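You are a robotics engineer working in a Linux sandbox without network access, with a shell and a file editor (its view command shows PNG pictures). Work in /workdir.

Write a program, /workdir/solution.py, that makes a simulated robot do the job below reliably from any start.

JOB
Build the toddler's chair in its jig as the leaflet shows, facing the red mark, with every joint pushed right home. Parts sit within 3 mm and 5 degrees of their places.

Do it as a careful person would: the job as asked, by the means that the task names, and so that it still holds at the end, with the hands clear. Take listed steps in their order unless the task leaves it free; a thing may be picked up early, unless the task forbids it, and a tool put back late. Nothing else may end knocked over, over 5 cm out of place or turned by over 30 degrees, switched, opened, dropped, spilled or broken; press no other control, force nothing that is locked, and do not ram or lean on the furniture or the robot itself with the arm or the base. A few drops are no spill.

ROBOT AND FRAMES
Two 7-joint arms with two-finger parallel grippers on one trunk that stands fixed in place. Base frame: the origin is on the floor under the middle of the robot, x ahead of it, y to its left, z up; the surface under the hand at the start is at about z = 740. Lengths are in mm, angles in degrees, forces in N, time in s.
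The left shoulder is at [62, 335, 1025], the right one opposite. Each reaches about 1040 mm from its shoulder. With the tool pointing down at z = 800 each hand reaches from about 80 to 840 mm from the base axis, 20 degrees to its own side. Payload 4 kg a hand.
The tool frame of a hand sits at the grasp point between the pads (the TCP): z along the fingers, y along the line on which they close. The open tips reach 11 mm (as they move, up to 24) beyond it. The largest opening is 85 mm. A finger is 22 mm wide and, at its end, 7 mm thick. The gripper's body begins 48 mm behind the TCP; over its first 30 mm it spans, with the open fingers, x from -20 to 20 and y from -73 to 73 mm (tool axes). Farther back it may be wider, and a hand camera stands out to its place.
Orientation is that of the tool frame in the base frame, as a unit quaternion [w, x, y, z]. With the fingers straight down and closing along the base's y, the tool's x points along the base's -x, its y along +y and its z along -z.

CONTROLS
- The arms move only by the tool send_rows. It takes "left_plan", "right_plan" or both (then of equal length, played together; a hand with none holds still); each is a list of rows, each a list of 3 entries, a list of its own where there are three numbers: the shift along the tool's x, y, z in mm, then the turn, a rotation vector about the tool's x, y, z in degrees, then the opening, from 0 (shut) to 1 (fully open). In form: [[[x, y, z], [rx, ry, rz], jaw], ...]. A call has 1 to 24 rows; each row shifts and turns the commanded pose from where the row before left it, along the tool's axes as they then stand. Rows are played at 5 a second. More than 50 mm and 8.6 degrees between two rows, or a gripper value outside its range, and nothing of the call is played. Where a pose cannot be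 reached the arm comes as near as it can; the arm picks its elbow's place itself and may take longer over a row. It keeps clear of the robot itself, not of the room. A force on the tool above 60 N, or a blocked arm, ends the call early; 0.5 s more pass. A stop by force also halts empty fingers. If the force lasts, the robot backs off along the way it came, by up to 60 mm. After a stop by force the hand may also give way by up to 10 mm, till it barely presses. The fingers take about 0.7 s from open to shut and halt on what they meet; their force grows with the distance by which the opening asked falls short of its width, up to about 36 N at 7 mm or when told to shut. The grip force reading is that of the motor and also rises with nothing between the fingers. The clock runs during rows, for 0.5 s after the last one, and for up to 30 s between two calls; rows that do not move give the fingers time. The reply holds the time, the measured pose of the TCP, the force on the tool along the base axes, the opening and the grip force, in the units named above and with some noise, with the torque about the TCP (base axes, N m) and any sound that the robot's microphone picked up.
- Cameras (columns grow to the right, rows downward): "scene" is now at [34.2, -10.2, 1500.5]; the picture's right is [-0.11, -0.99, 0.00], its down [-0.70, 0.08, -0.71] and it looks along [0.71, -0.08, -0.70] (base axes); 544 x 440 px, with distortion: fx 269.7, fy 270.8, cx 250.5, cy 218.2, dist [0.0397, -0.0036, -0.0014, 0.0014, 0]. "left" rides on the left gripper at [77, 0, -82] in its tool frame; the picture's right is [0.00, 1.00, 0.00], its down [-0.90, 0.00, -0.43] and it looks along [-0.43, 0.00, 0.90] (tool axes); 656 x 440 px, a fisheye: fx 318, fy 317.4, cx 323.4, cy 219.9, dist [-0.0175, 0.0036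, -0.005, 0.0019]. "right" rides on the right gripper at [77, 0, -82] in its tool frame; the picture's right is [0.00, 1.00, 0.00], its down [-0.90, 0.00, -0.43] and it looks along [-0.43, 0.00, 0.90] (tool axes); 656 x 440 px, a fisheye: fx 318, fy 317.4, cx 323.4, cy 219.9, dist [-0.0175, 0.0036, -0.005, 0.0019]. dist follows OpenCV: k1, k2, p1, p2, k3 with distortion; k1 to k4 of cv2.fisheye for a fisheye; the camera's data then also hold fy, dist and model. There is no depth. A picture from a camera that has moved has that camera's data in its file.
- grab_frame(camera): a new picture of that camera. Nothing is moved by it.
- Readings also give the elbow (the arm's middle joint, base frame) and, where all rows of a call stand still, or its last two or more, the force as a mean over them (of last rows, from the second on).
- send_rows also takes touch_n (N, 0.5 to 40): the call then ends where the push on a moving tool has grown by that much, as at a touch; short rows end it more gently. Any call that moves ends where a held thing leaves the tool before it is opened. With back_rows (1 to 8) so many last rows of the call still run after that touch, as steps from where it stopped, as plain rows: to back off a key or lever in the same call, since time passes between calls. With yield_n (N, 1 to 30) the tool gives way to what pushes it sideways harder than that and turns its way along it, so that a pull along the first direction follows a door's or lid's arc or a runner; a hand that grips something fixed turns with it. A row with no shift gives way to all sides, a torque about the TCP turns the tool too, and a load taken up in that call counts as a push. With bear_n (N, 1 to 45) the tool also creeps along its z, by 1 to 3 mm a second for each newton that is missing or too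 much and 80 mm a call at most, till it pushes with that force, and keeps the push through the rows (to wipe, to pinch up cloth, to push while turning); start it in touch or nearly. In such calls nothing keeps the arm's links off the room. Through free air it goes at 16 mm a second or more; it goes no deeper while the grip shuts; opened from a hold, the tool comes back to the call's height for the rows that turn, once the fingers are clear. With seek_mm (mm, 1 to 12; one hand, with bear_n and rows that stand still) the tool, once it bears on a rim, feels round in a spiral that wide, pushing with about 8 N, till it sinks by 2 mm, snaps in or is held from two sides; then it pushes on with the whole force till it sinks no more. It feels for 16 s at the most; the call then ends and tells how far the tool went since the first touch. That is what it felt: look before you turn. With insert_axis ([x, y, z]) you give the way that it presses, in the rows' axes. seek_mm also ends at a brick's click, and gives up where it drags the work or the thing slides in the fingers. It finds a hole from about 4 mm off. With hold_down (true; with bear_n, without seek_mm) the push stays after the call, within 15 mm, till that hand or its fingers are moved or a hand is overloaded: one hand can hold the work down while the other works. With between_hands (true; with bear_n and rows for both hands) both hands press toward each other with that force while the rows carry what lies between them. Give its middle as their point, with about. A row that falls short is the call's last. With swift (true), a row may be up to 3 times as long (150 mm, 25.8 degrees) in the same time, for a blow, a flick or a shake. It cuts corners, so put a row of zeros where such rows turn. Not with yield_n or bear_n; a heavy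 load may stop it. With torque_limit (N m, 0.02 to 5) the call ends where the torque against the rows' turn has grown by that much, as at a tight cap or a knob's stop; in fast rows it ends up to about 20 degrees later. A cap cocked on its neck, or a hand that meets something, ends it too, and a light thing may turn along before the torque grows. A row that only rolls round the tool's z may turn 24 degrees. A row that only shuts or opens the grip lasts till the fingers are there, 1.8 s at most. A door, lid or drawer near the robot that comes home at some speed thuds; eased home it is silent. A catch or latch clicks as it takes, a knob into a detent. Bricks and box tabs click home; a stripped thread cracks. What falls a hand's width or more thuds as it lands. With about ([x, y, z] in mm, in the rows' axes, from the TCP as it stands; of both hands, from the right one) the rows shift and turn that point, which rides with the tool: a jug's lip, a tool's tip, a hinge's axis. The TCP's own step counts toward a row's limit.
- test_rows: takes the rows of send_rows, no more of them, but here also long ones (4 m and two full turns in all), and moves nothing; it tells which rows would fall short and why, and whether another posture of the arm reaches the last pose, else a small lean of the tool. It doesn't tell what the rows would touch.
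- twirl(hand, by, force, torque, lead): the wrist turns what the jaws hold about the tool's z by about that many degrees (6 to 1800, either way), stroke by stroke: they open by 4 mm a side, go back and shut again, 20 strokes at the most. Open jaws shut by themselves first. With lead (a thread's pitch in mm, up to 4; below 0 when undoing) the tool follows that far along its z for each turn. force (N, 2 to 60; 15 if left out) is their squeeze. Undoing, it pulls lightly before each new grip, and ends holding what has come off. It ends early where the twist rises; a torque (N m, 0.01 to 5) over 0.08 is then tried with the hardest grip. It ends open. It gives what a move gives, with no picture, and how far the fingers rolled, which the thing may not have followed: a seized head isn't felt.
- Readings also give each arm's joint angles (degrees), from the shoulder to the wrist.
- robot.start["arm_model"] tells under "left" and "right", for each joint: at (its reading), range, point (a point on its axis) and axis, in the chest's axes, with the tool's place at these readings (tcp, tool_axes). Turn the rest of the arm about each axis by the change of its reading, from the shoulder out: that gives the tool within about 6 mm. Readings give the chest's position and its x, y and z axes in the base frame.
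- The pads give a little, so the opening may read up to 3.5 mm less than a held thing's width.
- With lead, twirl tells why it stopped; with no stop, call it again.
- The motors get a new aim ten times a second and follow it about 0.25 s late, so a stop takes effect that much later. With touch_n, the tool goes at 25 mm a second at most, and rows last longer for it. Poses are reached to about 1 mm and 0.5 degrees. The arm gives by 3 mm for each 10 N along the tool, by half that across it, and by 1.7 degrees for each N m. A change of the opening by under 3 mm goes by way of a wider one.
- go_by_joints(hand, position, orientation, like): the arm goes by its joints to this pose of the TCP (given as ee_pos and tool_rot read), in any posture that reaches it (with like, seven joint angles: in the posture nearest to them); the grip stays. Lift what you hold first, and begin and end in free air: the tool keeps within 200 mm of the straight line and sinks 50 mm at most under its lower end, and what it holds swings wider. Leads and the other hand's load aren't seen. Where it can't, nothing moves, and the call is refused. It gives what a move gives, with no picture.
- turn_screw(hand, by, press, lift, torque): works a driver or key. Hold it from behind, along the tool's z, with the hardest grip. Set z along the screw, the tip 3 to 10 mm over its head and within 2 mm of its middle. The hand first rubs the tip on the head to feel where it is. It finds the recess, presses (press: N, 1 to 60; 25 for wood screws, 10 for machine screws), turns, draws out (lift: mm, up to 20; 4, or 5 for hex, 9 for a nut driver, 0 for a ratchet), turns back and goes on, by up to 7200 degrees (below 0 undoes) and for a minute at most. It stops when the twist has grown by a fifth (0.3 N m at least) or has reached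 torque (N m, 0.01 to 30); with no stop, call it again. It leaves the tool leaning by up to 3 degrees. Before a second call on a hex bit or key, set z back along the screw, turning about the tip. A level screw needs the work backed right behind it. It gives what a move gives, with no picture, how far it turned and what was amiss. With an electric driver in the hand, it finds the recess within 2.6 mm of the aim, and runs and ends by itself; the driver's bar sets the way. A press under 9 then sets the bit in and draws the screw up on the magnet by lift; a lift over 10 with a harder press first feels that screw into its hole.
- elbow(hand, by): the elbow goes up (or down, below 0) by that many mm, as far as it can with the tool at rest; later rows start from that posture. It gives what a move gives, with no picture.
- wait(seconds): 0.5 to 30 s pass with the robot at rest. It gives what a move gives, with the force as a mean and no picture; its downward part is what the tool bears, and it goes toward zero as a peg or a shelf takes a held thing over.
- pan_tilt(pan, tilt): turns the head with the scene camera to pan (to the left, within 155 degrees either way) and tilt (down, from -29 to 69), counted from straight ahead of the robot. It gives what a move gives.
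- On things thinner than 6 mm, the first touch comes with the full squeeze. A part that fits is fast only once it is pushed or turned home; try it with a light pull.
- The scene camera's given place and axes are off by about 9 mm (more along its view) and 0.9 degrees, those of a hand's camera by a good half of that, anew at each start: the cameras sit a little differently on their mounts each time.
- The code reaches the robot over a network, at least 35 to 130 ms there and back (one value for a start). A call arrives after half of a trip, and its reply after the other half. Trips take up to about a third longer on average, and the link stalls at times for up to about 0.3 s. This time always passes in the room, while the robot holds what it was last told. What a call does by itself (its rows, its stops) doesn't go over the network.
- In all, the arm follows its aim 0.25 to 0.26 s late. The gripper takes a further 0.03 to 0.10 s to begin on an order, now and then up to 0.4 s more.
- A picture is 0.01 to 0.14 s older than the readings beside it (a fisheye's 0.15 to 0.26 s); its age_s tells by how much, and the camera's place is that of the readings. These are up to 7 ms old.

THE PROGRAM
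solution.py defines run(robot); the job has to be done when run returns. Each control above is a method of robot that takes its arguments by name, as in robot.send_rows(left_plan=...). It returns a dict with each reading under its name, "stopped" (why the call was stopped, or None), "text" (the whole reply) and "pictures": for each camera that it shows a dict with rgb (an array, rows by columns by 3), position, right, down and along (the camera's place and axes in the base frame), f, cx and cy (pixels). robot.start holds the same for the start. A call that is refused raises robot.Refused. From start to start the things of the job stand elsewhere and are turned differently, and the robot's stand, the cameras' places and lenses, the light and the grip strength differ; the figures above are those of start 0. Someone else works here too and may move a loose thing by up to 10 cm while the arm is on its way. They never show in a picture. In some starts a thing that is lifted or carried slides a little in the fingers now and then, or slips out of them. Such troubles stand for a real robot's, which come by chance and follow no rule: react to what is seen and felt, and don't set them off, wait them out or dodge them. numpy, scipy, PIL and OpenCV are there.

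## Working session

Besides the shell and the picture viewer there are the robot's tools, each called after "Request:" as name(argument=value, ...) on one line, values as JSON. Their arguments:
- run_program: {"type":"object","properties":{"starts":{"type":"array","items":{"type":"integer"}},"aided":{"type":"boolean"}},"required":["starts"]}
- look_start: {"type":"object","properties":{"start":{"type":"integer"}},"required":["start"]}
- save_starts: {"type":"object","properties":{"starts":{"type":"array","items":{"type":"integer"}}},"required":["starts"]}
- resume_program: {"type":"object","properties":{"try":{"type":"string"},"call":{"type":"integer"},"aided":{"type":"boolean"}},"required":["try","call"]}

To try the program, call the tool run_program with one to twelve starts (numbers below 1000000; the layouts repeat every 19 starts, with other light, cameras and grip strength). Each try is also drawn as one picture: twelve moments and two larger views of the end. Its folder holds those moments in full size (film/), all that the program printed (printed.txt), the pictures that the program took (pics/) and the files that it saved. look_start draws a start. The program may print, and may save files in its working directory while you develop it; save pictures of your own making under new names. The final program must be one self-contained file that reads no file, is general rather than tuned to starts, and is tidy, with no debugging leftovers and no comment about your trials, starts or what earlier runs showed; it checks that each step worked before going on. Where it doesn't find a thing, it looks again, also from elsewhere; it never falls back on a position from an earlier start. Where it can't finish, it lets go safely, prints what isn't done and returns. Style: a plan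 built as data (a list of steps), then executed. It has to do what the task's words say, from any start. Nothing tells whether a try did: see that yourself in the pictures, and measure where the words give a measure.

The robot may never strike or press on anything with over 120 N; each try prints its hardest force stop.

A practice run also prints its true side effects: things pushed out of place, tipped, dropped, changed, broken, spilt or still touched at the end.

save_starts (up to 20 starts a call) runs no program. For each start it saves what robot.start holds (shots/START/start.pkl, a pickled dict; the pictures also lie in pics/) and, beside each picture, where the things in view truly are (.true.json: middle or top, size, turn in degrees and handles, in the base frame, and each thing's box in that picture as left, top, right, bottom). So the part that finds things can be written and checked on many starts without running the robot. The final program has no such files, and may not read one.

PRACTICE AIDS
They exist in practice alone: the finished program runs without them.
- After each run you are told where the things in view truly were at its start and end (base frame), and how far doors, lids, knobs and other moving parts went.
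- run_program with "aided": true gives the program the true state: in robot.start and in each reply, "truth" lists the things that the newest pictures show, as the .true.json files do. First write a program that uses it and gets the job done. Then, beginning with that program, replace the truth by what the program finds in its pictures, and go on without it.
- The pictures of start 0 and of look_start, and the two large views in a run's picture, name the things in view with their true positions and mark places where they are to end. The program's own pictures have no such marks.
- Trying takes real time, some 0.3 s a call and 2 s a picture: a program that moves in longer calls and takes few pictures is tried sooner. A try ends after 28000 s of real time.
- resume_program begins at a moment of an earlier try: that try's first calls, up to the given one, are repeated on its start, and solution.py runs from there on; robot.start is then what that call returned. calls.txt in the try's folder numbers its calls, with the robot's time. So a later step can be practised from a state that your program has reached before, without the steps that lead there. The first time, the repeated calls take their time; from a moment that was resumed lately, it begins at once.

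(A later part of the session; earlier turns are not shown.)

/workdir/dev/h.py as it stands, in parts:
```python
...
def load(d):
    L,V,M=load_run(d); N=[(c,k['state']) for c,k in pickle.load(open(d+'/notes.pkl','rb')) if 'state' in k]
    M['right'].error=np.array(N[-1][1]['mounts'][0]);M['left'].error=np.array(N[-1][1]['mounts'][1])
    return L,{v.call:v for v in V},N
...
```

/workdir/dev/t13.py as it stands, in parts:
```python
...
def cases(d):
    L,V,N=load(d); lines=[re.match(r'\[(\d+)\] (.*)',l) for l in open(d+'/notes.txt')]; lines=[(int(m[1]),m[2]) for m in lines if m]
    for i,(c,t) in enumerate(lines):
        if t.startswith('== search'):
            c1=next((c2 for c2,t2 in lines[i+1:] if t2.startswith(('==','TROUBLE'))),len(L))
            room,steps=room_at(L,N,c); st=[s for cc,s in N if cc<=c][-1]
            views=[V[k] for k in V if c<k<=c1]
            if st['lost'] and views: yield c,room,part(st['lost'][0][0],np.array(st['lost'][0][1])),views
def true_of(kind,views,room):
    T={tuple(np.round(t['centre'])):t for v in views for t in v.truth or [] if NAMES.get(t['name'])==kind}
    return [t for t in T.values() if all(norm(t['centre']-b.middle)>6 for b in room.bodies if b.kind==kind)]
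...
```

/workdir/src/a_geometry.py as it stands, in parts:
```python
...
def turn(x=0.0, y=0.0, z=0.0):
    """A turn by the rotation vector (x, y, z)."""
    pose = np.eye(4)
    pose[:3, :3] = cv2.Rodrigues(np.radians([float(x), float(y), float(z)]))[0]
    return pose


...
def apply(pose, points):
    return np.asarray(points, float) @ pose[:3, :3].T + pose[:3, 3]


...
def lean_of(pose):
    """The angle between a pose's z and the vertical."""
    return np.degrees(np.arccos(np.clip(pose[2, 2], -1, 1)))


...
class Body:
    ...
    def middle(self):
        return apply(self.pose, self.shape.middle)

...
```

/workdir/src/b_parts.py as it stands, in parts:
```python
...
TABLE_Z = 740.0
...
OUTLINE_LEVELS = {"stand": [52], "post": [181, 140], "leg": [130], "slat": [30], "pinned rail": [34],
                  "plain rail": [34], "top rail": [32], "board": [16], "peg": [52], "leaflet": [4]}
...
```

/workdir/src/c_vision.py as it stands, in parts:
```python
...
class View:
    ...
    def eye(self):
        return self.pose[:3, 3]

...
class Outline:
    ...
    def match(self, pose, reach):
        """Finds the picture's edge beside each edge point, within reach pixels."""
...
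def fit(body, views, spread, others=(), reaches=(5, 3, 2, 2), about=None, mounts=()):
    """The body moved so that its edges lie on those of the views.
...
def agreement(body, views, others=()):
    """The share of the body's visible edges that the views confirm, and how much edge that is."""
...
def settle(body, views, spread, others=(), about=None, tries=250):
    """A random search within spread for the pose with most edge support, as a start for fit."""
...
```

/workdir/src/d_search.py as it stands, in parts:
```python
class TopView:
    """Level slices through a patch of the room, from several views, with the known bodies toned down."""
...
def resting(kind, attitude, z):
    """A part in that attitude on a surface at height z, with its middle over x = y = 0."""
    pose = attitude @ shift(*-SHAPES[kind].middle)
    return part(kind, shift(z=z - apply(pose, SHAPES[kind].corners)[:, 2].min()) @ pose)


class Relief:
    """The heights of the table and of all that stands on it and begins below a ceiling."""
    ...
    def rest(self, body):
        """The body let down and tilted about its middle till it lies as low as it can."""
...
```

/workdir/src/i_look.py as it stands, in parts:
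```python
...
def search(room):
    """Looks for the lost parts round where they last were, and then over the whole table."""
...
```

View /workdir/tmp/a.png

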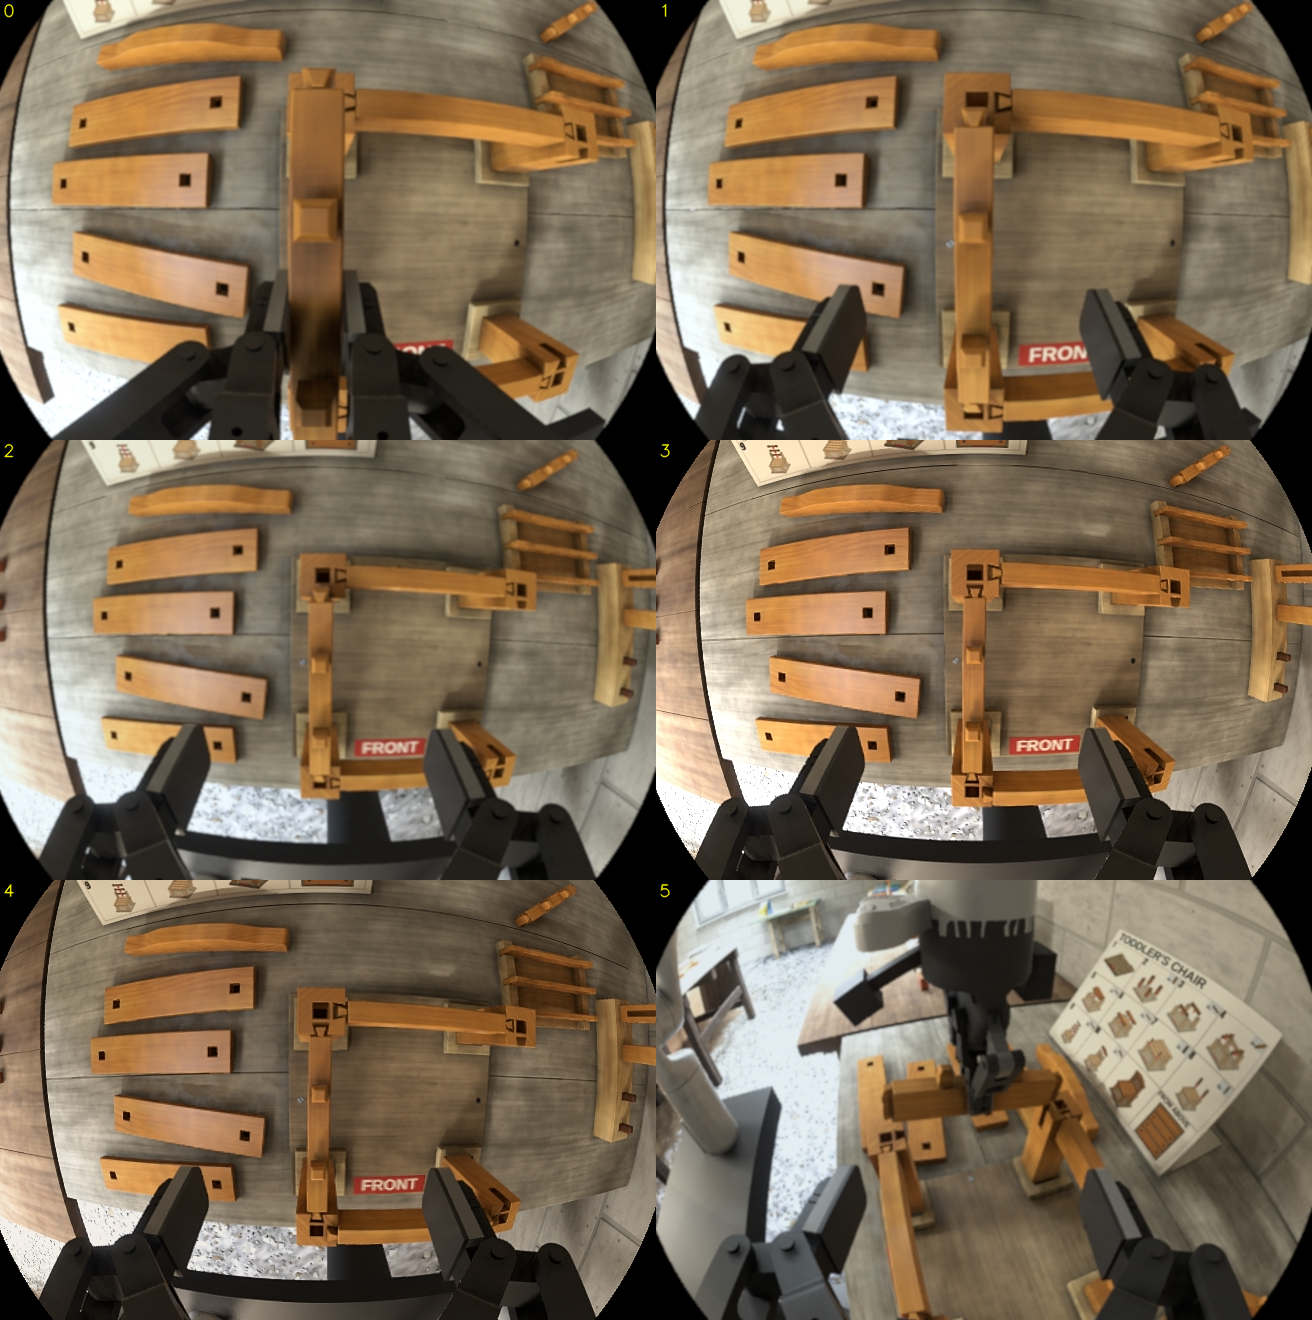

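```bash
cd /workdir; export OMP_NUM_THREADS=1; cat > dev/ins.py <<'E'
import sys,re,glob
for d in sys.argv[1:]:
    out=[];cur=None
    for l in open(d+'/notes.txt'):
        m=re.match(r'\[(\d+)\] == (.*?) \[',l)
        if m: cur=[m[1],m[2]];out.append(cur)
        m=re.match(r'\[(\d+)\] (in|pushed|caught) (\w+)( \d+)? \[(.*?)\]( [\d.]+)?',l)
        if m:
            v=list(map(float,m[5].split())); cur.append(f"{m[2][0]}{v[2]-float(m[6] or 0):.0f}")
    print(d[-7:],'; '.join(' '.join(c) for c in out if any(x[0]=='c' or abs(float(x[1:]))>2.5 for x in c[2:])))
E
python dev/ins.py runs/020* runs/022*; sed -n '/^\[29[0-9]\] == front middle/,/^\[491/p' runs/022_start9/notes.txt | cut -c1-170
```

```text
_start0 155 front rail i32 i0; 207 right rail i3 p-0; 359 right peg i11 i-0 p0; 395 left post i31 i1
start14 204 front rail i23 p0; 252 right rail i35 i1; 453 right peg i12 i-0 p0; 562 middle slat i-6
start18 48 back left leg i12 i14 i14 i14 i15 i1; 202 front rail i4 p-0
_start3 375 left post i45 i0; 442 lowest slat i54 i53 i58 i59 i59 i59 i2
_start1 204 front rail i27 i0; 431 left post i46 i1; 468 right post i31 i1
start10 
start14 174 left rail i33 i1; 211 right rail i3 p-0
_start2 
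_start4 365 left post i32 i0; 471 middle slat i-3 p1
_start5 178 left rail i24 p26 p26 p24
_start6 
_start7 
_start8 112 front right leg i12 i1; 189 left rail i24; 227 left rail i17 p16 p15; 275 left rail i21 p14; 309 left rail i38 i40 i18; 478 back left leg i16 i16 i16 i16 i16 i16
_start9 352 front middle board i13 i0; 385 front middle board i11
[297] == front middle board [393.  264.5 748. ] l s0/0 r0,0 g1.5 e9
[300] seen [-0.3 -0.2 -0.  -0.  -0.   0.1] [0.82, 322.35]
[307] TROUBLE front middle board: the board slipped out of the fingers 
[307] == search board [496.8  10.5 949.8]
[317] rack [-0.3  0.2  0.   0.  -0.  -0. ] [0.72, 1391.52]
[352] TROUBLE front middle board: a board is nowhere to be seen 
[352] == front middle board [673.3 305.1 748. ] l s0/0 r0,0 g1.5 e9
[355] seen [-0.3 -0.  -0.   0.   0.  -0.1] [0.84, 322.19]
[364] held 56.0 [-0.  -0.1 -1.4 -0.3  0.   0.1] [0.69, 0.68, 0.69, 0.69] true [-0.1 -0.7  1.6] tilt 0
[368] in True [ 1.2 -0.9 22.3 -0.1 -0.1  0.1] 9.0 [0.6 1.1 1.2]
[372] held 56.0 [ 0.1 -0.1  7.9 -0.7  0.  -0. ] [0.59, 0.62, 0.63, 0.63] true [-0.2 -0.2  2.4] tilt 1
[377] held 56.0 [ 0.2 -0.1  8.7 -1.  -0.   0.1] [0.27, 0.56, 0.58, 0.58] true [-0.3 -0.1  1.5] tilt 1
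[377] TROUBLE front middle board: the board has slid too far in the fingers 
[381] held 56.0 [ 0.  -0.1  0.8 -1.  -0.  -0.2] [0.78, 0.79, 0.8, 0.81] true [-0.4 -0.3  0.4] tilt 1
[383] in True [ 0.2 -0.1  0.1  0.2 -0.  -0.1] 0.0 [0.1 1.1 1.1]
[385] == front middle board [470.1 325.1 748. ] l s0/0 r0,0 g1.5 e9
[389] seen [ 0.5 -0.1 -0.  -0.  -0.  -0.2] [0.79, 322.53]
[398] held 55.9 [ 0.1  0.  -1.  -0.1 -0.  -0.1] [0.57, 0.55, 0.55, 0.56] true [ 0.5 -0.4  0.8] tilt 0
[402] in True [ 0.6 -1.6 20.1 -0.4 -0.   0. ] 9.0 [ 0.2  1.3 -1.8]
[406] held 55.5 [-0.2  0.6 17.3  0.6 -0.   0.1] [0.11, 0.65, 0.66, 0.5] true [0.4 0.4 1. ] tilt 1
[410] held 55.5 [-0.2  0.5 17.2  0.3  0.   0.1] [0.12, 0.6, 0.62, 0.53] true [0.4 0.5 1.1] tilt 1
[410] TROUBLE front middle board: the board has slid too far in the fingers 
[413] == search board [499.    5.6 930.2]
[423] rack [ 0.   0.2  0.   0.   0.  -0. ] [0.71, 1407.5]
[423] NOT THERE plain rail [435.1   5.1 870.6] (np.float64(0.32296620410963794), np.float64(458.8215602794995))
[423] FOUND board [519.3   6.  917.2] [ 20.3   0.3 -13.1] lean 90 [0.76, 803.96]
[458] FOUND plain rail [435.1   5.1 870.6] [0. 0. 0.] lean 0 [0.43, 1162.7]
[458] == front middle board [592.1 330.  748. ] l s0/0 r0,0 g1.5 e9
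[461] seen [-0.2 -0.3 -0.  -0.  -0.  -0. ] [0.8, 322.54]
[470] held 56.1 [-0.2  0.1 -2.7  0.5  0.   0.1] [0.5, 0.58, 0.58, 0.58] true [0.3 0.2 2.9] tilt 0
[470] TROUBLE front middle board: the left arm has no clear way 
[474] held 56.1 [ 0.3  0.1  2.  -0.4 -0.  -0.3] [0.81, 0.82, 0.82, 0.82] true [-0.3 -0.4  0.7] tilt 0
[476] in True [ 0.6  0.4 -0.8  0.   0.  -0.2] 0.0 [ 0.4 -0.7 -1. ]
[478] == front middle board [500.1 325.1 748. ] l s0/0 r0,0 g1.5 e9
[482] seen [ 0.2  0.4 -0.  -0.  -0.   0. ] [0.8, 322.78]
[491] held 55.9 [-0.2  0.3 -2.1  0.7  0.   0.2] [0.51, 0.58, 0.57, 0.57] true [0.3 0.2 2.3] tilt 0
```

```bash
cd /workdir; export OMP_NUM_THREADS=1; cat src/d_search.py; cat dev/t13.py
```

```text
class TopView:
    """Level slices through a patch of the room, from several views, with the known bodies toned down."""
    CELL = 2.0

    def __init__(self, views, centre, half_size, known=()):
        self.views, self.slices = views, {}
        self.grid = self.cells(*half_size) + np.asarray(centre)[:2]
        known = [body for body in known if body.kind != "wall"]
        self.covers = [view.cover(known) for view in views]
        self.fresh = [np.ones(view.size[::-1], np.float32) for view in views]
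        for (view, fresh), body in itertools.product(zip(views, self.fresh), known):
            for pixel in Outline(view, body, known).drawn(body.pose)[0]:
                cv2.circle(fresh, np.round(pixel).astype(int), 2, 0.2, -1)

    def cells(self, half_x, half_y):
        x, y = (self.CELL * np.arange(-(half // self.CELL), half // self.CELL + 1) for half in (half_x, half_y))
        return np.stack(np.meshgrid(x, y), -1)

    def slice_at(self, z):
        """The edges and the wood colour that the views agree on at height z."""
        z = round(z)
        if z not in self.slices:
            points = np.dstack([self.grid, np.full(self.grid.shape[:2], z)])
            total, weights = 0.0, 0.0
            for view, cover, fresh in zip(self.views, self.covers, self.fresh):
                pixels = view.project(points)
                steep = np.clip(unit(view.eye - points)[..., 2] - 0.35, 0, 1)
                weight = (sample(view.clear * (cover < z + 12), pixels) * steep)[..., None]
                edges = edge_field(sample(view.tone, pixels)) * sample(fresh, pixels)[..., None]
                total += weight * np.dstack([edges, sample(np.where(cover > 0, 0.8 * view.wood, view.wood), pixels)])
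                weights += weight
            mean = (total / (weights + 0.1)).astype(np.float32)
            mean[..., 2] **= 2
            self.slices[z] = cv2.split(mean)
        return self.slices[z]

    def search(self, body, levels, count):
        """A body that is given resting at x = y = 0, at its likeliest places."""
        colour = {"jig": 0.0, "leaflet": 0.0, "stand": 0.3}.get(body.kind, 1.0)
        period = 360 if lean_of(body.pose) > 45 else 90 if body.kind in SQUARE + ("jig", "leaflet") else 180
        span = norm(apply(body.pose, body.shape.corners)[:, :2], axis=1).max()
        cells = self.cells(span + 10, span + 10)
        sections = [np.clip(0.5 - body.distance(np.dstack([cells, np.full(cells.shape[:2], z - 2.5)])) / 3, 0, 1)
                    for z in levels]
        best, best_yaw = np.full(self.grid.shape[:2], -9.0), np.zeros(self.grid.shape[:2])
        for yaw in np.linspace(-period / 2, period / 2, int(np.radians(period) * span / 5) + 3, endpoint=False):
            warp = cv2.getRotationMatrix2D((len(cells) // 2,) * 2, -yaw, 1)
            merit = 0.0
            for z, section in zip(levels, sections):
                inside = cv2.warpAffine(section, warp, section.shape)
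                rim = cv2.dilate(inside, np.ones((7, 7))) - inside
                edges = edge_field(np.dstack([0.15 * inside] * 2))
                kernels = [*cv2.split(edges / norm(edges, axis=2).sum()),
                           colour * (inside / inside.sum() - 0.5 * rim / rim.sum())]
                merit += sum(cv2.filter2D(layer, -1, kernel, borderType=cv2.BORDER_CONSTANT)
                             for layer, kernel in zip(self.slice_at(z), kernels)) / len(levels)
            best_yaw[merit > best] = yaw
            best = np.maximum(best, merit)
        peaks = np.argwhere(best == cv2.dilate(best, np.ones((13, 13))))
        peaks = sorted(map(tuple, peaks), key=lambda cell: -best[cell])[:count]
        return [body.at(shift(*self.grid[cell]) @ turn(z=best_yaw[cell]) @ body.pose) for cell in peaks]


def mean_colour(points, views, layer, bodies=()):
    """The mean of a colour layer of the views over those of the points that they see."""
    values = [sample(getattr(view, layer), view.project(points))[view.sees(points, bodies)] for view in views]
    values = np.concatenate(values)
    return values.sum() / (len(values) + 1)


def facing_the_mark(jig, views):
    """The jig turned so that its -x side has the red mark, and how red that side is."""
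    mark = np.array([(x, y, PLATE + 1) for x in (-128, -118, -108) for y in range(-45, 46, 5)])
    turned = [jig.at(jig.pose @ turn(z=yaw)) for yaw in (0, 90, 180, 270)]
    redness = [mean_colour(apply(body.pose, mark), views, "red") for body in turned]
    return turned[int(np.argmax(redness))], max(redness)


def find_jig(views):
    """The jig as the best single view shows it, or None."""
    found, best = None, 0.3
    for view in views:
        sought = part("jig", shift(z=TABLE_Z))
        levels = [TABLE_Z + PLATE + SOCKET]
        for jig in TopView([view], (620, 0), (360, 560)).search(sought, levels, 2):
            jig = fit(jig, [view], [10, 10, 10, 1, 1, 5])
            jig, redness = facing_the_mark(jig, [view])
            merit, amount = agreement(jig, [view])
            if redness > 0.1 and merit * amount / (amount + 100) > best:
                found, best = jig.at(levelled(jig.pose, TABLE_Z)), merit * amount / (amount + 100)
    return found


def calibrate(jig, views):
    """Sets the errors of the cameras' mounts so that all views agree on the jig, and returns it."""
    mounts = list(dict.fromkeys(view.mount for view in views))
    spread = np.r_[20, 20, 1, 5, np.tile(MOUNT_SPREAD, len(mounts))]

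    def adopt(values):
        for mount, error in zip(mounts, values[4:].reshape(-1, 6)):
            mount.error = error.copy()
        return jig.pose @ shift(*values[:3]) @ turn(z=values[3])

    def misses(values):
        pose = adopt(values)
        off = [(view.project(apply(pose, points)) - pixels).ravel() for view, points, pixels in marks]
        return np.concatenate(off + [values / spread])

    for reach in (18, 8):
        marks = []
        for view in views:
            seen = settle(jig, [view], [reach, reach, 1.5 * reach, 0, 0, 2], tries=600)
            seen = fit(seen, [view], [10, 10, 10, 1, 1, 3])
            points = Outline(view, seen).points[::10]
            marks.append((view, points, view.project(apply(seen.pose, points))))
        start = np.concatenate([np.zeros(4)] + [mount.error for mount in mounts])
        jig = jig.at(adopt(least_squares(misses, start, loss="soft_l1", x_scale=spread).x))
    return fit(jig, views, [5, 5, 1, 0, 0, 2], reaches=(4, 3, 2, 2), mounts=mounts)


def lookalikes(body):
    """The bodies that rest as this one does and differ from it only in slots, grooves or pins."""
    options = [body]
    if body.kind in ("leg", "post"):
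        options = [body.at(body.pose @ turn(z=yaw)) for yaw in (0, 90, 180, 270)]
    if body.kind == "leg":
        options += [leg.at(leg.pose @ shift(z=LEG_HEIGHT) @ turn(y=180)) for leg in options]
    if body.kind in ("plain rail", "pinned rail"):
        options = [part("plain rail", body.pose), part("pinned rail", body.pose)]
        if lean_of(body.pose) > 45:
            options.append(part("pinned rail", body.pose @ shift(z=RAIL_HEIGHT) @ turn(y=180)))
    return options


def identify(body, views, others):
    """The one of its lookalikes for which the views hold most evidence."""
    options = lookalikes(body)
    return max(options, key=lambda option: evidence(option, views, others)) if len(options) > 1 else body


def find_kit(views, jig):
    """The parts of the kit and their holders, as far as the views show them."""
    top = TopView(views, (jig.middle[0] + 130, jig.middle[1]), (370, 600))
    found = []
    for kind, count, foot in KIT:
        sought, levels = part(kind, shift(z=TABLE_Z + foot)), OUTLINE_LEVELS[kind]
        stands = [body for body in found if body.kind == "stand" and kind in ("post", "peg")]
        rivals = [body for body in [jig, *found] if body not in stands]
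        options = []
        for body in top.search(sought, TABLE_Z + foot + np.array(levels), count + 16):
            held = all(stand.distance(body.pose[:3, 3] + 10 * UP) < -8 for stand in stands)
            if len(options) < count + 4 and held and not any(map(body.overlaps, rivals)):
                body = identify(fit(body, views, [4, 4, 0, 0, 0, 4], found), views, found)
                body = fit(body, views, [2, 2, 0, 0, 0, 2], found, (2, 2))
                options.append((evidence(body, views, found), body))
        chosen = []
        for merit, body in sorted(options, key=lambda option: -option[0]):
            if len(chosen) < count and merit > 10 and body.kind == kind and not any(map(body.overlaps, chosen)):
                chosen.append(body)
        found += chosen
    slats = [body for body in found if body.kind == "slat"]
    if slats:
        rack = part("rack", levelled(slats[0].pose, TABLE_Z))
        rack.pose[:2, 3] = np.mean([slat.middle[:2] for slat in slats], 0)
        found.append(rack)
    return found


def find_wall(views, jig):
    """The wall along the table's right edge, which is the strongest long line on that side."""
    top = TopView(views, (jig.middle[0] + 150, jig.middle[1] - 600), (320, 300))
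    lines = -top.slice_at(TABLE_Z)[0].mean(1)
    edge = top.grid[lines > 0.75 * lines.max(), 0, 1].max()
    return part("wall", shift(jig.middle[0], edge - 8))


def resting(kind, attitude, z):
    """A part in that attitude on a surface at height z, with its middle over x = y = 0."""
    pose = attitude @ shift(*-SHAPES[kind].middle)
    return part(kind, shift(z=z - apply(pose, SHAPES[kind].corners)[:, 2].min()) @ pose)


class Relief:
    """The heights of the table and of all that stands on it and begins below a ceiling."""
    ORIGIN = np.array([200, -900])

    def __init__(self, bodies, ceiling=np.inf):
        self.heights = np.full((1800, 1100), TABLE_Z, np.float32)
        for piece in pieces_of(bodies):
            if piece[:, 2].min() < ceiling:
                outline = cv2.convexHull(np.round(piece[:, :2] - self.ORIGIN).astype(np.int32))
                cv2.fillConvexPoly(self.heights, outline, piece[:, 2].max())

    def rest(self, body):
        """The body let down and tilted about its middle till it lies as low as it can."""
        middle, best = body.middle, np.zeros(2)
        points = apply(body.pose, body.shape.edge_points) - middle
        for step in (9, 3, 1):
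            tilts = best + step * np.array(sorted(itertools.product(range(-4, 5), repeat=2), key=norm))
            turned = np.array([apply(turn(*tilt), points) for tilt in tilts]) + middle
            lifts = (sample(self.heights, turned[..., :2] - self.ORIGIN) - turned[..., 2]).max(1)
            best = tilts[lifts.argmin()]
        return body.at(shift(*middle + lifts.min() * UP) @ turn(*best) @ shift(*-middle) @ body.pose)


def find_stray(kind, views, centre, half_size, known):
    """A part that may lie or lean anywhere in a patch of the room; None if the views do not show it."""
    top = TopView(views, centre, half_size, known)
    floors = [0, 18, 42] + [SEAT + 10] * any(body.kind.endswith("rail") and body.pose[2, 3] > TABLE_Z + RAIL_FOOT
                                             for body in known)
    found, best = None, 30.0
    for floor, attitude in itertools.product(TABLE_Z + np.array(floors), (np.eye(4), turn(x=90))):
        sought, relief = resting(kind, attitude, floor), Relief(known, floor + 30)
        height = apply(sought.pose, sought.shape.corners)[:, 2].max()
        levels = [height] if attitude[2, 2] < 0.5 else floor + np.array(OUTLINE_LEVELS[kind])
        for guess in top.search(sought, levels, 3):
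            body = relief.rest(guess)
            if abs(body.middle[2] - guess.middle[2]) > 25:
                body = guess
            if not any(map(body.overlaps, known)):
                body = fit(settle(body, views, [5, 5, 7, 6, 6, 4], known), views, [4] * 6, known)
                body = fit(identify(body, views, known), views, [2] * 6, known, (2, 2))
                merit = evidence(body, views, known, 0.45)
                wooden = mean_colour(apply(body.pose, body.shape.skin), views, "wood", known) > 0.5
                if merit > best and wooden and body.kind == kind and not any(map(body.overlaps, known)):
                    found, best = body, merit
    return found


"""re-runs the searches of recorded tries"""
exec(open('dev/h.py').read())
import re
def cases(d):
    L,V,N=load(d); lines=[re.match(r'\[(\d+)\] (.*)',l) for l in open(d+'/notes.txt')]; lines=[(int(m[1]),m[2]) for m in lines if m]
    for i,(c,t) in enumerate(lines):
        if t.startswith('== search'):
            c1=next((c2 for c2,t2 in lines[i+1:] if t2.startswith(('==','TROUBLE'))),len(L))
            room,steps=room_at(L,N,c); st=[s for cc,s in N if cc<=c][-1]
            views=[V[k] for k in V if c<k<=c1]
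            if st['lost'] and views: yield c,room,part(st['lost'][0][0],np.array(st['lost'][0][1])),views
def true_of(kind,views,room):
    T={tuple(np.round(t['centre'])):t for v in views for t in v.truth or [] if NAMES.get(t['name'])==kind}
    return [t for t in T.values() if all(norm(t['centre']-b.middle)>6 for b in room.bodies if b.kind==kind)]
if __name__=='__main__':
  for d in sys.argv[1:]:
    d,_,only=d.partition(':')
    for c,room,lost,views in cases(d):
        if only and int(only)!=c: continue
        t=time.time(); b=find_stray(lost.kind,views[:4],lost.middle,(300,300),room.bodies); w=''
        if b is None and len(views)>4: b=find_stray(lost.kind,views,room.jig.middle+[130,0,0],(370,620),room.bodies); w='wide'
        T=true_of(lost.kind,views,room)
        print(d[5:],c,lost.kind,len(views),w,'true',[(np.round(t['centre']).tolist(),t['tilt']) for t in T[:1]],'err',b and T and (b.middle-T[0]['centre']).round(1),b and (round(lean_of(b.pose)),np.round(agreement(b,views,room.bodies),2).tolist()),f'{time.time()-t:.0f}s',flush=True)
        if only: mont([overlay(v,[b] if b else [],1,False,room.bodies) for v in views[:6]],3)
```

```bash
cd /workdir; export OMP_NUM_THREADS=1; python dev/t13.py runs/022_start9:307; cp tmp/a.png tmp/b.png; python dev/t13.py runs/022_start5:510; sed -n '/^\[178\] ==/,/^\[250/p' runs/022_start5/notes.txt | cut -c1-170 | head -24;  sed -n '/== lowest slat/,/^\[585/p' runs/022_start5/notes.txt | cut -c1-170
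```

```text
022_start9 307 board 14 wide true [([484.0, 18.0, 907.0], 26)] err None None 80s
022_start5 510 slat 15 wide true [] err None None 49s
[178] == left rail [744.4 197.2 765. ] l s0/0 r0,0 g2 e0
[182] seen [-0.   0.   0.   0.   0.  -0.2] [0.77, 254.76]
[193] held 18.0 [-0.1 -0.1  0.7  0.1  0.  -0. ] [0.65, 0.65, 0.65, 0.65] true [ 0.2  0.  -0.5] tilt 0
[196] in True [ 0.3 -0.3 24.4 -0.1  0.1  0.1] 0.0 [ 1.5 -0.2  0. ]
[202] placed [ 0.  -1.  17.6 -1.1  2.8  0.3] [0.37, 0.52] true [ 1.4 -0.3 24.2] tilt 8
[206] placed [-0.5  0.7 20.7  0.6  4.5 -0.4] [0.41, 0.58] true [ 1.4 -0.3 24.2] tilt 8
[210] placed [-1.1  0.9 23.4  1.   6.4 -0.3] [0.45, 0.6] true [ 1.4 -0.3 24.2] tilt 8
[213] pushed True 10 [ 0.3 -0.3 26.3]
[218] placed [ 1.2 -1.7 13.9 -2.3  0.1  0.1] [0.37, 0.54] true [ 2.4 -0.3 24.2] tilt 8
[222] placed [-0.8  0.7 20.7  0.7  4.9 -0.3] [0.41, 0.6] true [ 2.4 -0.3 24.2] tilt 8
[226] placed [-1.2  0.9 21.7  1.   5.9 -0.4] [0.47, 0.61] true [ 2.4 -0.3 24.2] tilt 8
[229] pushed True 10 [ 0.4 -0.1 26. ]
[234] placed [-0.1 -1.8 16.8 -1.9  2.6  0.4] [0.39, 0.52] true [ 1.4 -0.3 23.2] tilt 8
[238] placed [-0.4 -0.6 19.9 -0.4  3.9  0.1] [0.41, 0.52] true [ 1.4 -0.3 23.2] tilt 8
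[242] placed [ 1.2 -0.8  0.   0.  -0.  -0. ] [0.46, 0.52] true [ 1.4 -0.3 23.2] tilt 8
[245] pushed True 0 [ 2.7 -0.6 24.2]
[246] == right rail [ 621.8 -138.4  765. ] r s0/0 r0,0 g0 e0
[250] seen [-0.   0.   0.  -0.   0.   0.2] [0.77, 260.01]
[464] == lowest slat [ 721.9 -170.6  767.3] r s22/23 r0,0 g2 e32
[468] seen [ 0.1 -1.1  0.   0.   0.   0.2] [0.74, 172.75]
[479] held 7.9 [ 0.   0.  -0.1 -0.  -0.   0.1] [0.65, 0.64, 0.59, 0.7] 
[481] in False [-0.4 -0.1 32.1  0.2  0.2 -0.1] 31.6 [-0.6  0.7 -1. ]
[487] placed [-0.3 -0.  -0.   0.  -0.  -0.3] [0.61, 0.58] 
[490] pushed True 10 [ 0.2 -0.3 -0.9]
[491] == shove [ 764.6 -160.7  752. ] r s35/35 r0,0 g0.0 e-740
[498] rack [-0.6 -0.7 -0.  -0.   0.  -0.1] [0.73, 680.32]
[502] slid [-77.8 -18.5   0. ] [-4.  -0.3  0.8  0.  -0.2  0.2] [1.2 0.5 2. ]
[506] rack [ 3.5  0.2  0.  -0.  -0.   0.2] [0.5, 682.83]
[506] == middle slat [ 732.5 -169.1  767.3] r s22/23 r0,0 g2 e0
[510] seen [ 0.3 -0.5 -0.   0.   0.   0.1] [0.78, 173.02]
[510] NOT THERE slat [ 689.7 -179.4  767.3] (np.float64(0.24618400628800896), np.float64(209.43996793635625))
[510] TROUBLE middle slat: the parts do not lie as they were last seen 
[510] == search slat [ 689.7 -179.4  767.3]
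[522] rack [-0.2  0.4  0.  -0.  -0.  -0. ] [0.69, 1687.57]
[561] TROUBLE middle slat: a slat is nowhere to be seen 
[561] == middle slat [ 732.6 -169.3  767.4] r s22/23 r0,0 g2 e0
[566] seen [ 0.4 -0.8  0.   0.   0.  -0.1] [0.8, 173.17]
[577] held 8.0 [ 0.2  0.   0.3  0.1 -0.   0.1] [0.69, 0.69, 0.71, 0.71] 
[579] in True [-0.2  0.5  0.4  0.2 -0.5  0.1] 0.0 [0.6 0.8 1. ]
[585] placed [-0.8  0.2  0.   0.   0.  -0.2] [0.46, 0.63] 
```

View /workdir/tmp/b.png

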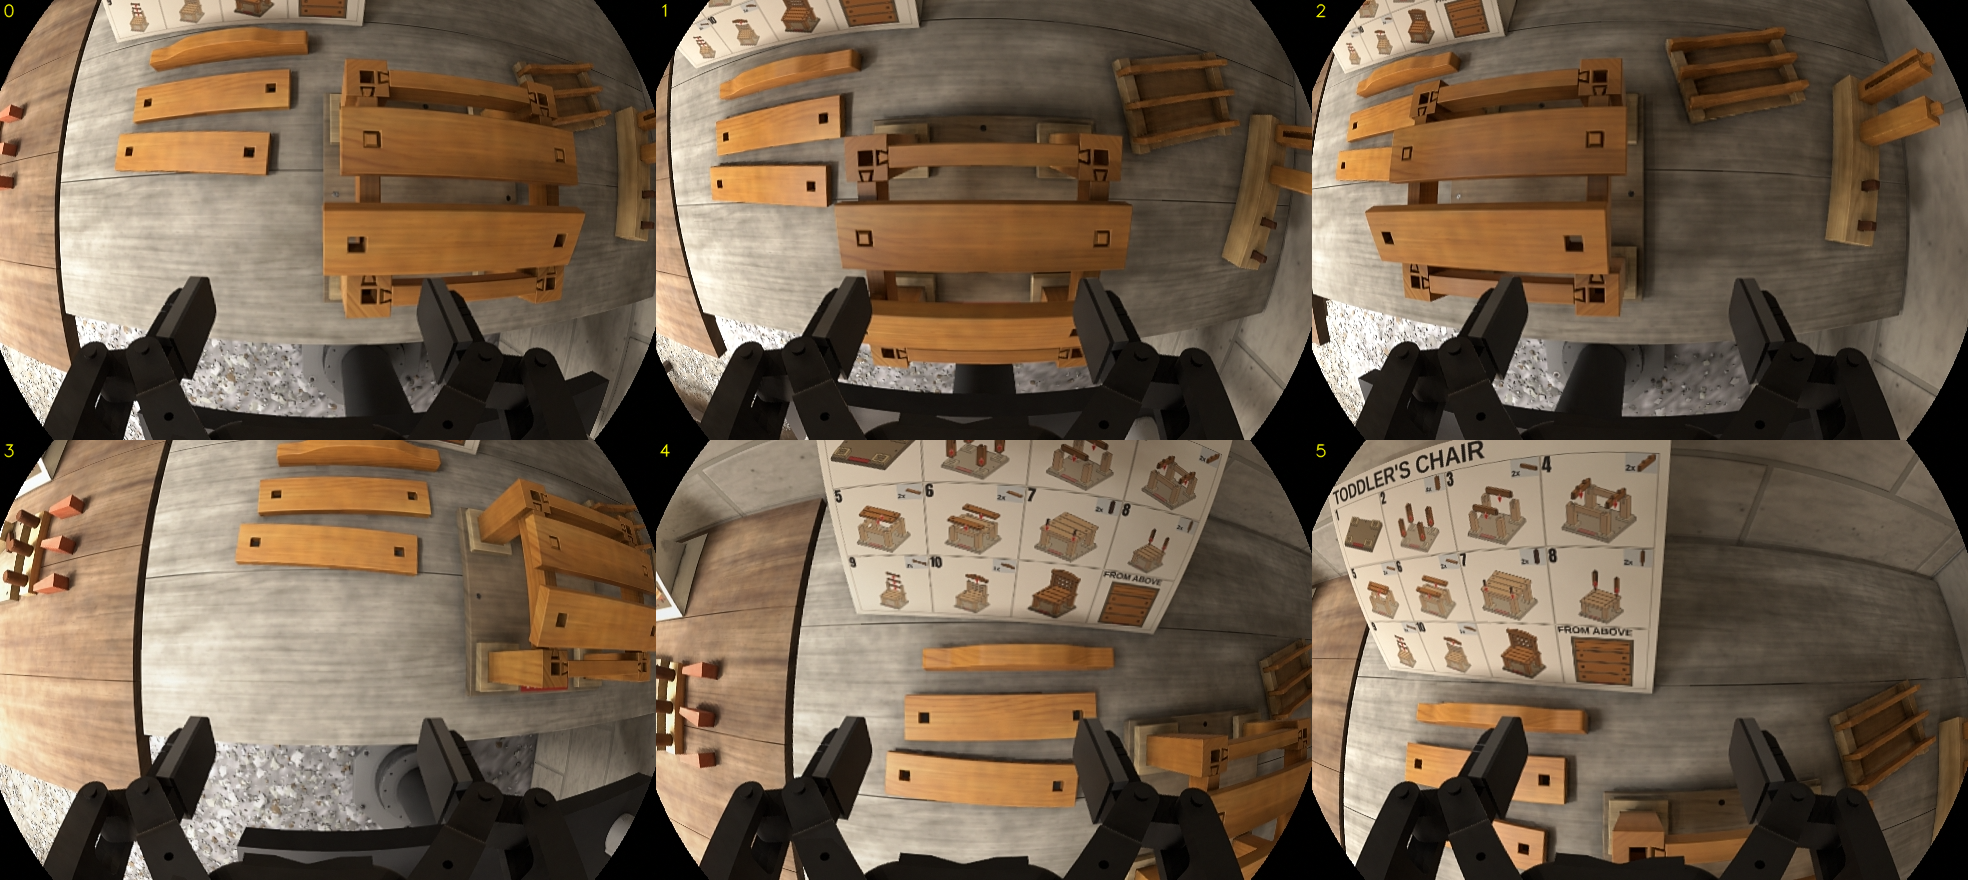

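```bash
cd /workdir; export OMP_NUM_THREADS=1; cat > dev/t18.py <<'E'
"""collects all recorded searches into tmp/strays/*.pkl"""
__name__='x'
exec(open('dev/t13.py').read())
os.makedirs('tmp/strays',exist_ok=True)
for d in sys.argv[1:]:
  if not os.path.exists(d+'/notes.pkl') or '== search' not in open(d+'/notes.txt').read(): continue
  try:
    for c,room,lost,views in cases(d):
        T=true_of(lost.kind,views,room)
        print(d[5:],c,lost.kind,len(views),[(np.round(t['centre']).tolist(),t['tilt']) for t in T])
  except Exception as e: print(d,repr(e))
E
python dev/t18.py runs/01[4-9]* runs/02* 2>&1 | tail -60
```

```text
017_start0 149 plain rail 4 [([623.0, -215.0, 770.0], 9)]
017_start0 235 pinned rail 4 [([810.0, -76.0, 749.0], 90)]
017_start18 58 leg 4 [([718.0, -97.0, 759.0], 90)]
017_start18 307 board 4 [([450.0, 333.0, 748.0], 0)]
017_start18 392 peg 12 [([91.0, -229.0, 6.0], 90)]
017_start3 98 leg 3 [([657.0, 14.0, 777.0], 90)]
020_start14 81 leg 3 [([484.0, -212.0, 759.0], 90)]
020_start14 343 board 4 [([504.0, 383.0, 748.0], 0)]
020_start14 391 board 4 [([782.0, 316.0, 748.0], 0)]
020_start14 618 slat 4 []
020_start14 638 slat 4 []
020_start14 660 slat 4 []
020_start14 682 slat 4 []
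020_start14 704 slat 4 []
020_start18 283 board 4 [([566.0, 438.0, 748.0], 0)]
020_start18 319 board 4 [([566.0, 438.0, 748.0], 0)]
020_start18 394 board 15 [([682.0, 286.0, 748.0], 0)]
020_start18 499 peg 3 [([620.0, -358.0, 746.0], 90)]
020_start3 221 board 4 [([654.0, 360.0, 748.0], 0)]
020_start3 546 slat 15 []
020_start3 640 slat 3 []
020_start3 654 slat 3 []
020_start3 664 slat 4 []
020_start3 686 slat 3 []
021_start3 16 slat 4 []
022_start1 163 plain rail 4 [([531.0, -274.0, 757.0], 0)]
022_start1 190 plain rail 4 [([561.0, -274.0, 749.0], 90)]
022_start1 549 slat 15 []
022_start1 602 leg 15 [([675.0, -90.0, 823.0], 0)]
022_start1 659 leg 15 [([675.0, 100.0, 823.0], 0), ([675.0, -90.0, 823.0], 0)]
022_start1 719 leg 15 [([675.0, 100.0, 823.0], 0), ([675.0, -90.0, 823.0], 0)]
022_start1 778 leg 15 [([675.0, 100.0, 823.0], 0), ([675.0, -90.0, 823.0], 0)]
022_start14 325 board 4 [([728.0, 318.0, 748.0], 0)]
022_start14 418 post 4 [([799.0, -252.0, 793.0], 90)]
022_start14 533 slat 15 []
022_start4 457 slat 4 []
022_start5 510 slat 15 []
022_start5 585 slat 15 []
022_start5 642 slat 15 []
022_start5 700 slat 15 []
022_start6 252 board 4 [([553.0, 255.0, 748.0], 0)]
022_start6 301 board 4 [([525.0, 275.0, 748.0], 0)]
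022_start6 397 peg 4 [([581.0, -320.0, 746.0], 90)]
022_start6 526 slat 4 []
022_start8 357 pinned rail 14 [([533.0, 99.0, 927.0], 1)]
022_start8 431 leg 15 [([703.0, -11.0, 772.0], 101), ([763.0, 162.0, 791.0], 103), ([367.0, -41.0, 19.0], 90), ([353.0, 489.0, 759.0], 90)]
022_start8 556 leg 15 [([616.0, 106.0, 833.0], 20), ([437.0, 160.0, 781.0], 72), ([367.0, -41.0, 19.0], 90), ([353.0, 489.0, 759.0], 90)]
022_start8 613 leg 14 [([608.0, 107.0, 828.0], 32), ([441.0, 161.0, 767.0], 90), ([367.0, -41.0, 19.0], 90), ([353.0, 489.0, 759.0], 90)]
022_start9 220 pinned rail 4 [([590.0, -221.0, 765.0], 0)]
022_start9 307 board 14 [([484.0, 18.0, 907.0], 26)]
022_start9 413 board 14 [([471.0, 17.0, 905.0], 19), ([519.0, 6.0, 916.0], 90)]
```

```bash
cd /workdir; export OMP_NUM_THREADS=1; cat > dev/t19.py <<'E'
__name__='x'
exec(open('dev/t13.py').read())
d,_,only=sys.argv[1].partition(':')
c,room,lost,views=next(x for x in cases(d) if x[0]==int(only)); views=views[:4]; known=room.bodies; kind=lost.kind
print(true_of(kind,views,room))
top = TopView(views, lost.middle, (300,300), known)
for floor, attitude in itertools.product(TABLE_Z + np.array([0,18,42,156]), (np.eye(4), turn(x=90))):
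    t=time.time()
    sought, relief = resting(kind, attitude, floor), Relief(known, floor + 30)
    height = apply(sought.pose, sought.shape.corners)[:, 2].max()
    levels = [height] if attitude[2, 2] < 0.5 else floor + np.array(OUTLINE_LEVELS[kind])
    G=top.search(sought, levels, 3); t1=time.time()
    for guess in G:
        body = relief.rest(guess); r=body
        if abs(body.middle[2] - guess.middle[2]) > 25: body = guess
        if not any(map(body.overlaps, known)):
            body = fit(settle(body, views, [5, 5, 7, 6, 6, 4], known), views, [4] * 6, known)
            print(floor,guess.middle.round(),r.middle[2].round(),round(lean_of(r.pose)),'->',body.middle.round(),round(lean_of(body.pose)),np.round(agreement(body,views,known),2),any(map(body.overlaps, known)))
        else: print(floor,guess.middle.round(),'overlap')
    print('t',round(t1-t,1),round(time.time()-t1,1))
import resource; print(resource.getrusage(0).ru_maxrss/1e3)
E
python dev/t19.py runs/022_start9:307
```

```text
[{'name': 'seat board', 'centre': [484.0, 18.0, 907.0], 'size': [240.0, 56.0, 16.0], 'yaw': -90.0, 'tilt': 26, 'foot_top_z': [888.0, 927.0]}]
740.0 [493.  22. 748.] 773.0 15 -> [491.  29. 778.] 15 [  0.28 644.09] False
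740.0 [493. -26. 748.] 773.0 15 -> [491. -23. 771.] 15 [  0.28 586.92] True
740.0 [493. -10. 748.] 773.0 15 -> [491. -10. 778.] 15 [  0.29 659.74] False
t 1.4 1.0
740.0 [511.  18. 768.] 786.0 90 -> [518.  16. 788.] 88 [  0.35 393.24] True
740.0 [415.   0. 768.] overlap
740.0 [417. -38. 768.] overlap
t 2.3 0.2
758.0 [493.  24. 766.] 773.0 15 -> [491.  21. 767.] 16 [  0.28 542.69] True
758.0 [493. -14. 766.] 773.0 15 -> [491. -10. 779.] 16 [  0.29 656.94] False
758.0 [493. -64. 766.] 773.0 16 -> [492. -71. 766.] 9 [  0.27 506.34] True
t 1.3 0.8
758.0 [509.  16. 786.] 786.0 90 -> [517.  16. 791.] 90 [  0.25 450.72] False
758.0 [511.  -6. 786.] 786.0 90 -> [515. -10. 784.] 92 [  0.18 374.11] False
758.0 [427. -20. 786.] overlap
t 2.3 0.5
782.0 [491.  22. 790.] 773.0 16 -> [491.  21. 765.] 17 [  0.28 537.94] True
782.0 [491.  -8. 790.] 773.0 16 -> [491. -10. 779.] 18 [  0.29 656.18] False
782.0 [727. 230. 790.] 781.0 52 -> [728. 236. 789.] 40 [  0.31 779.89] False
t 1.3 0.8
782.0 [509.  22. 810.] 786.0 90 -> [512.  19. 782.] 85 [  0.28 393.93] True
782.0 [509. -12. 810.] 786.0 90 -> [510. -10. 776.] 90 [  0.36 333.56] True
782.0 [461.  20. 810.] overlap
t 2.3 0.5
896.0 [483.  18. 904.] overlap
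896.0 [485. -14. 904.] 849.0 36 -> [484.  -8. 899.] 5 [   0.45 1079.03] False
896.0 [561.   8. 904.] 912.0 0 -> [561.   6. 899.] 9 [  0.41 830.27] True
t 1.3 0.6
896.0 [499.  16. 924.] 914.0 44 -> [505.  19. 920.] 39 [   0.35 1120.97] False
896.0 [499.  -6. 924.] 914.0 44 -> [505.  -5. 919.] 38 [   0.3  1141.14] False
896.0 [591.  30. 924.] 914.0 133 -> [594.  33. 926.] 139 [   0.29 1227.07] False
t 2.3 0.9
642.316
```

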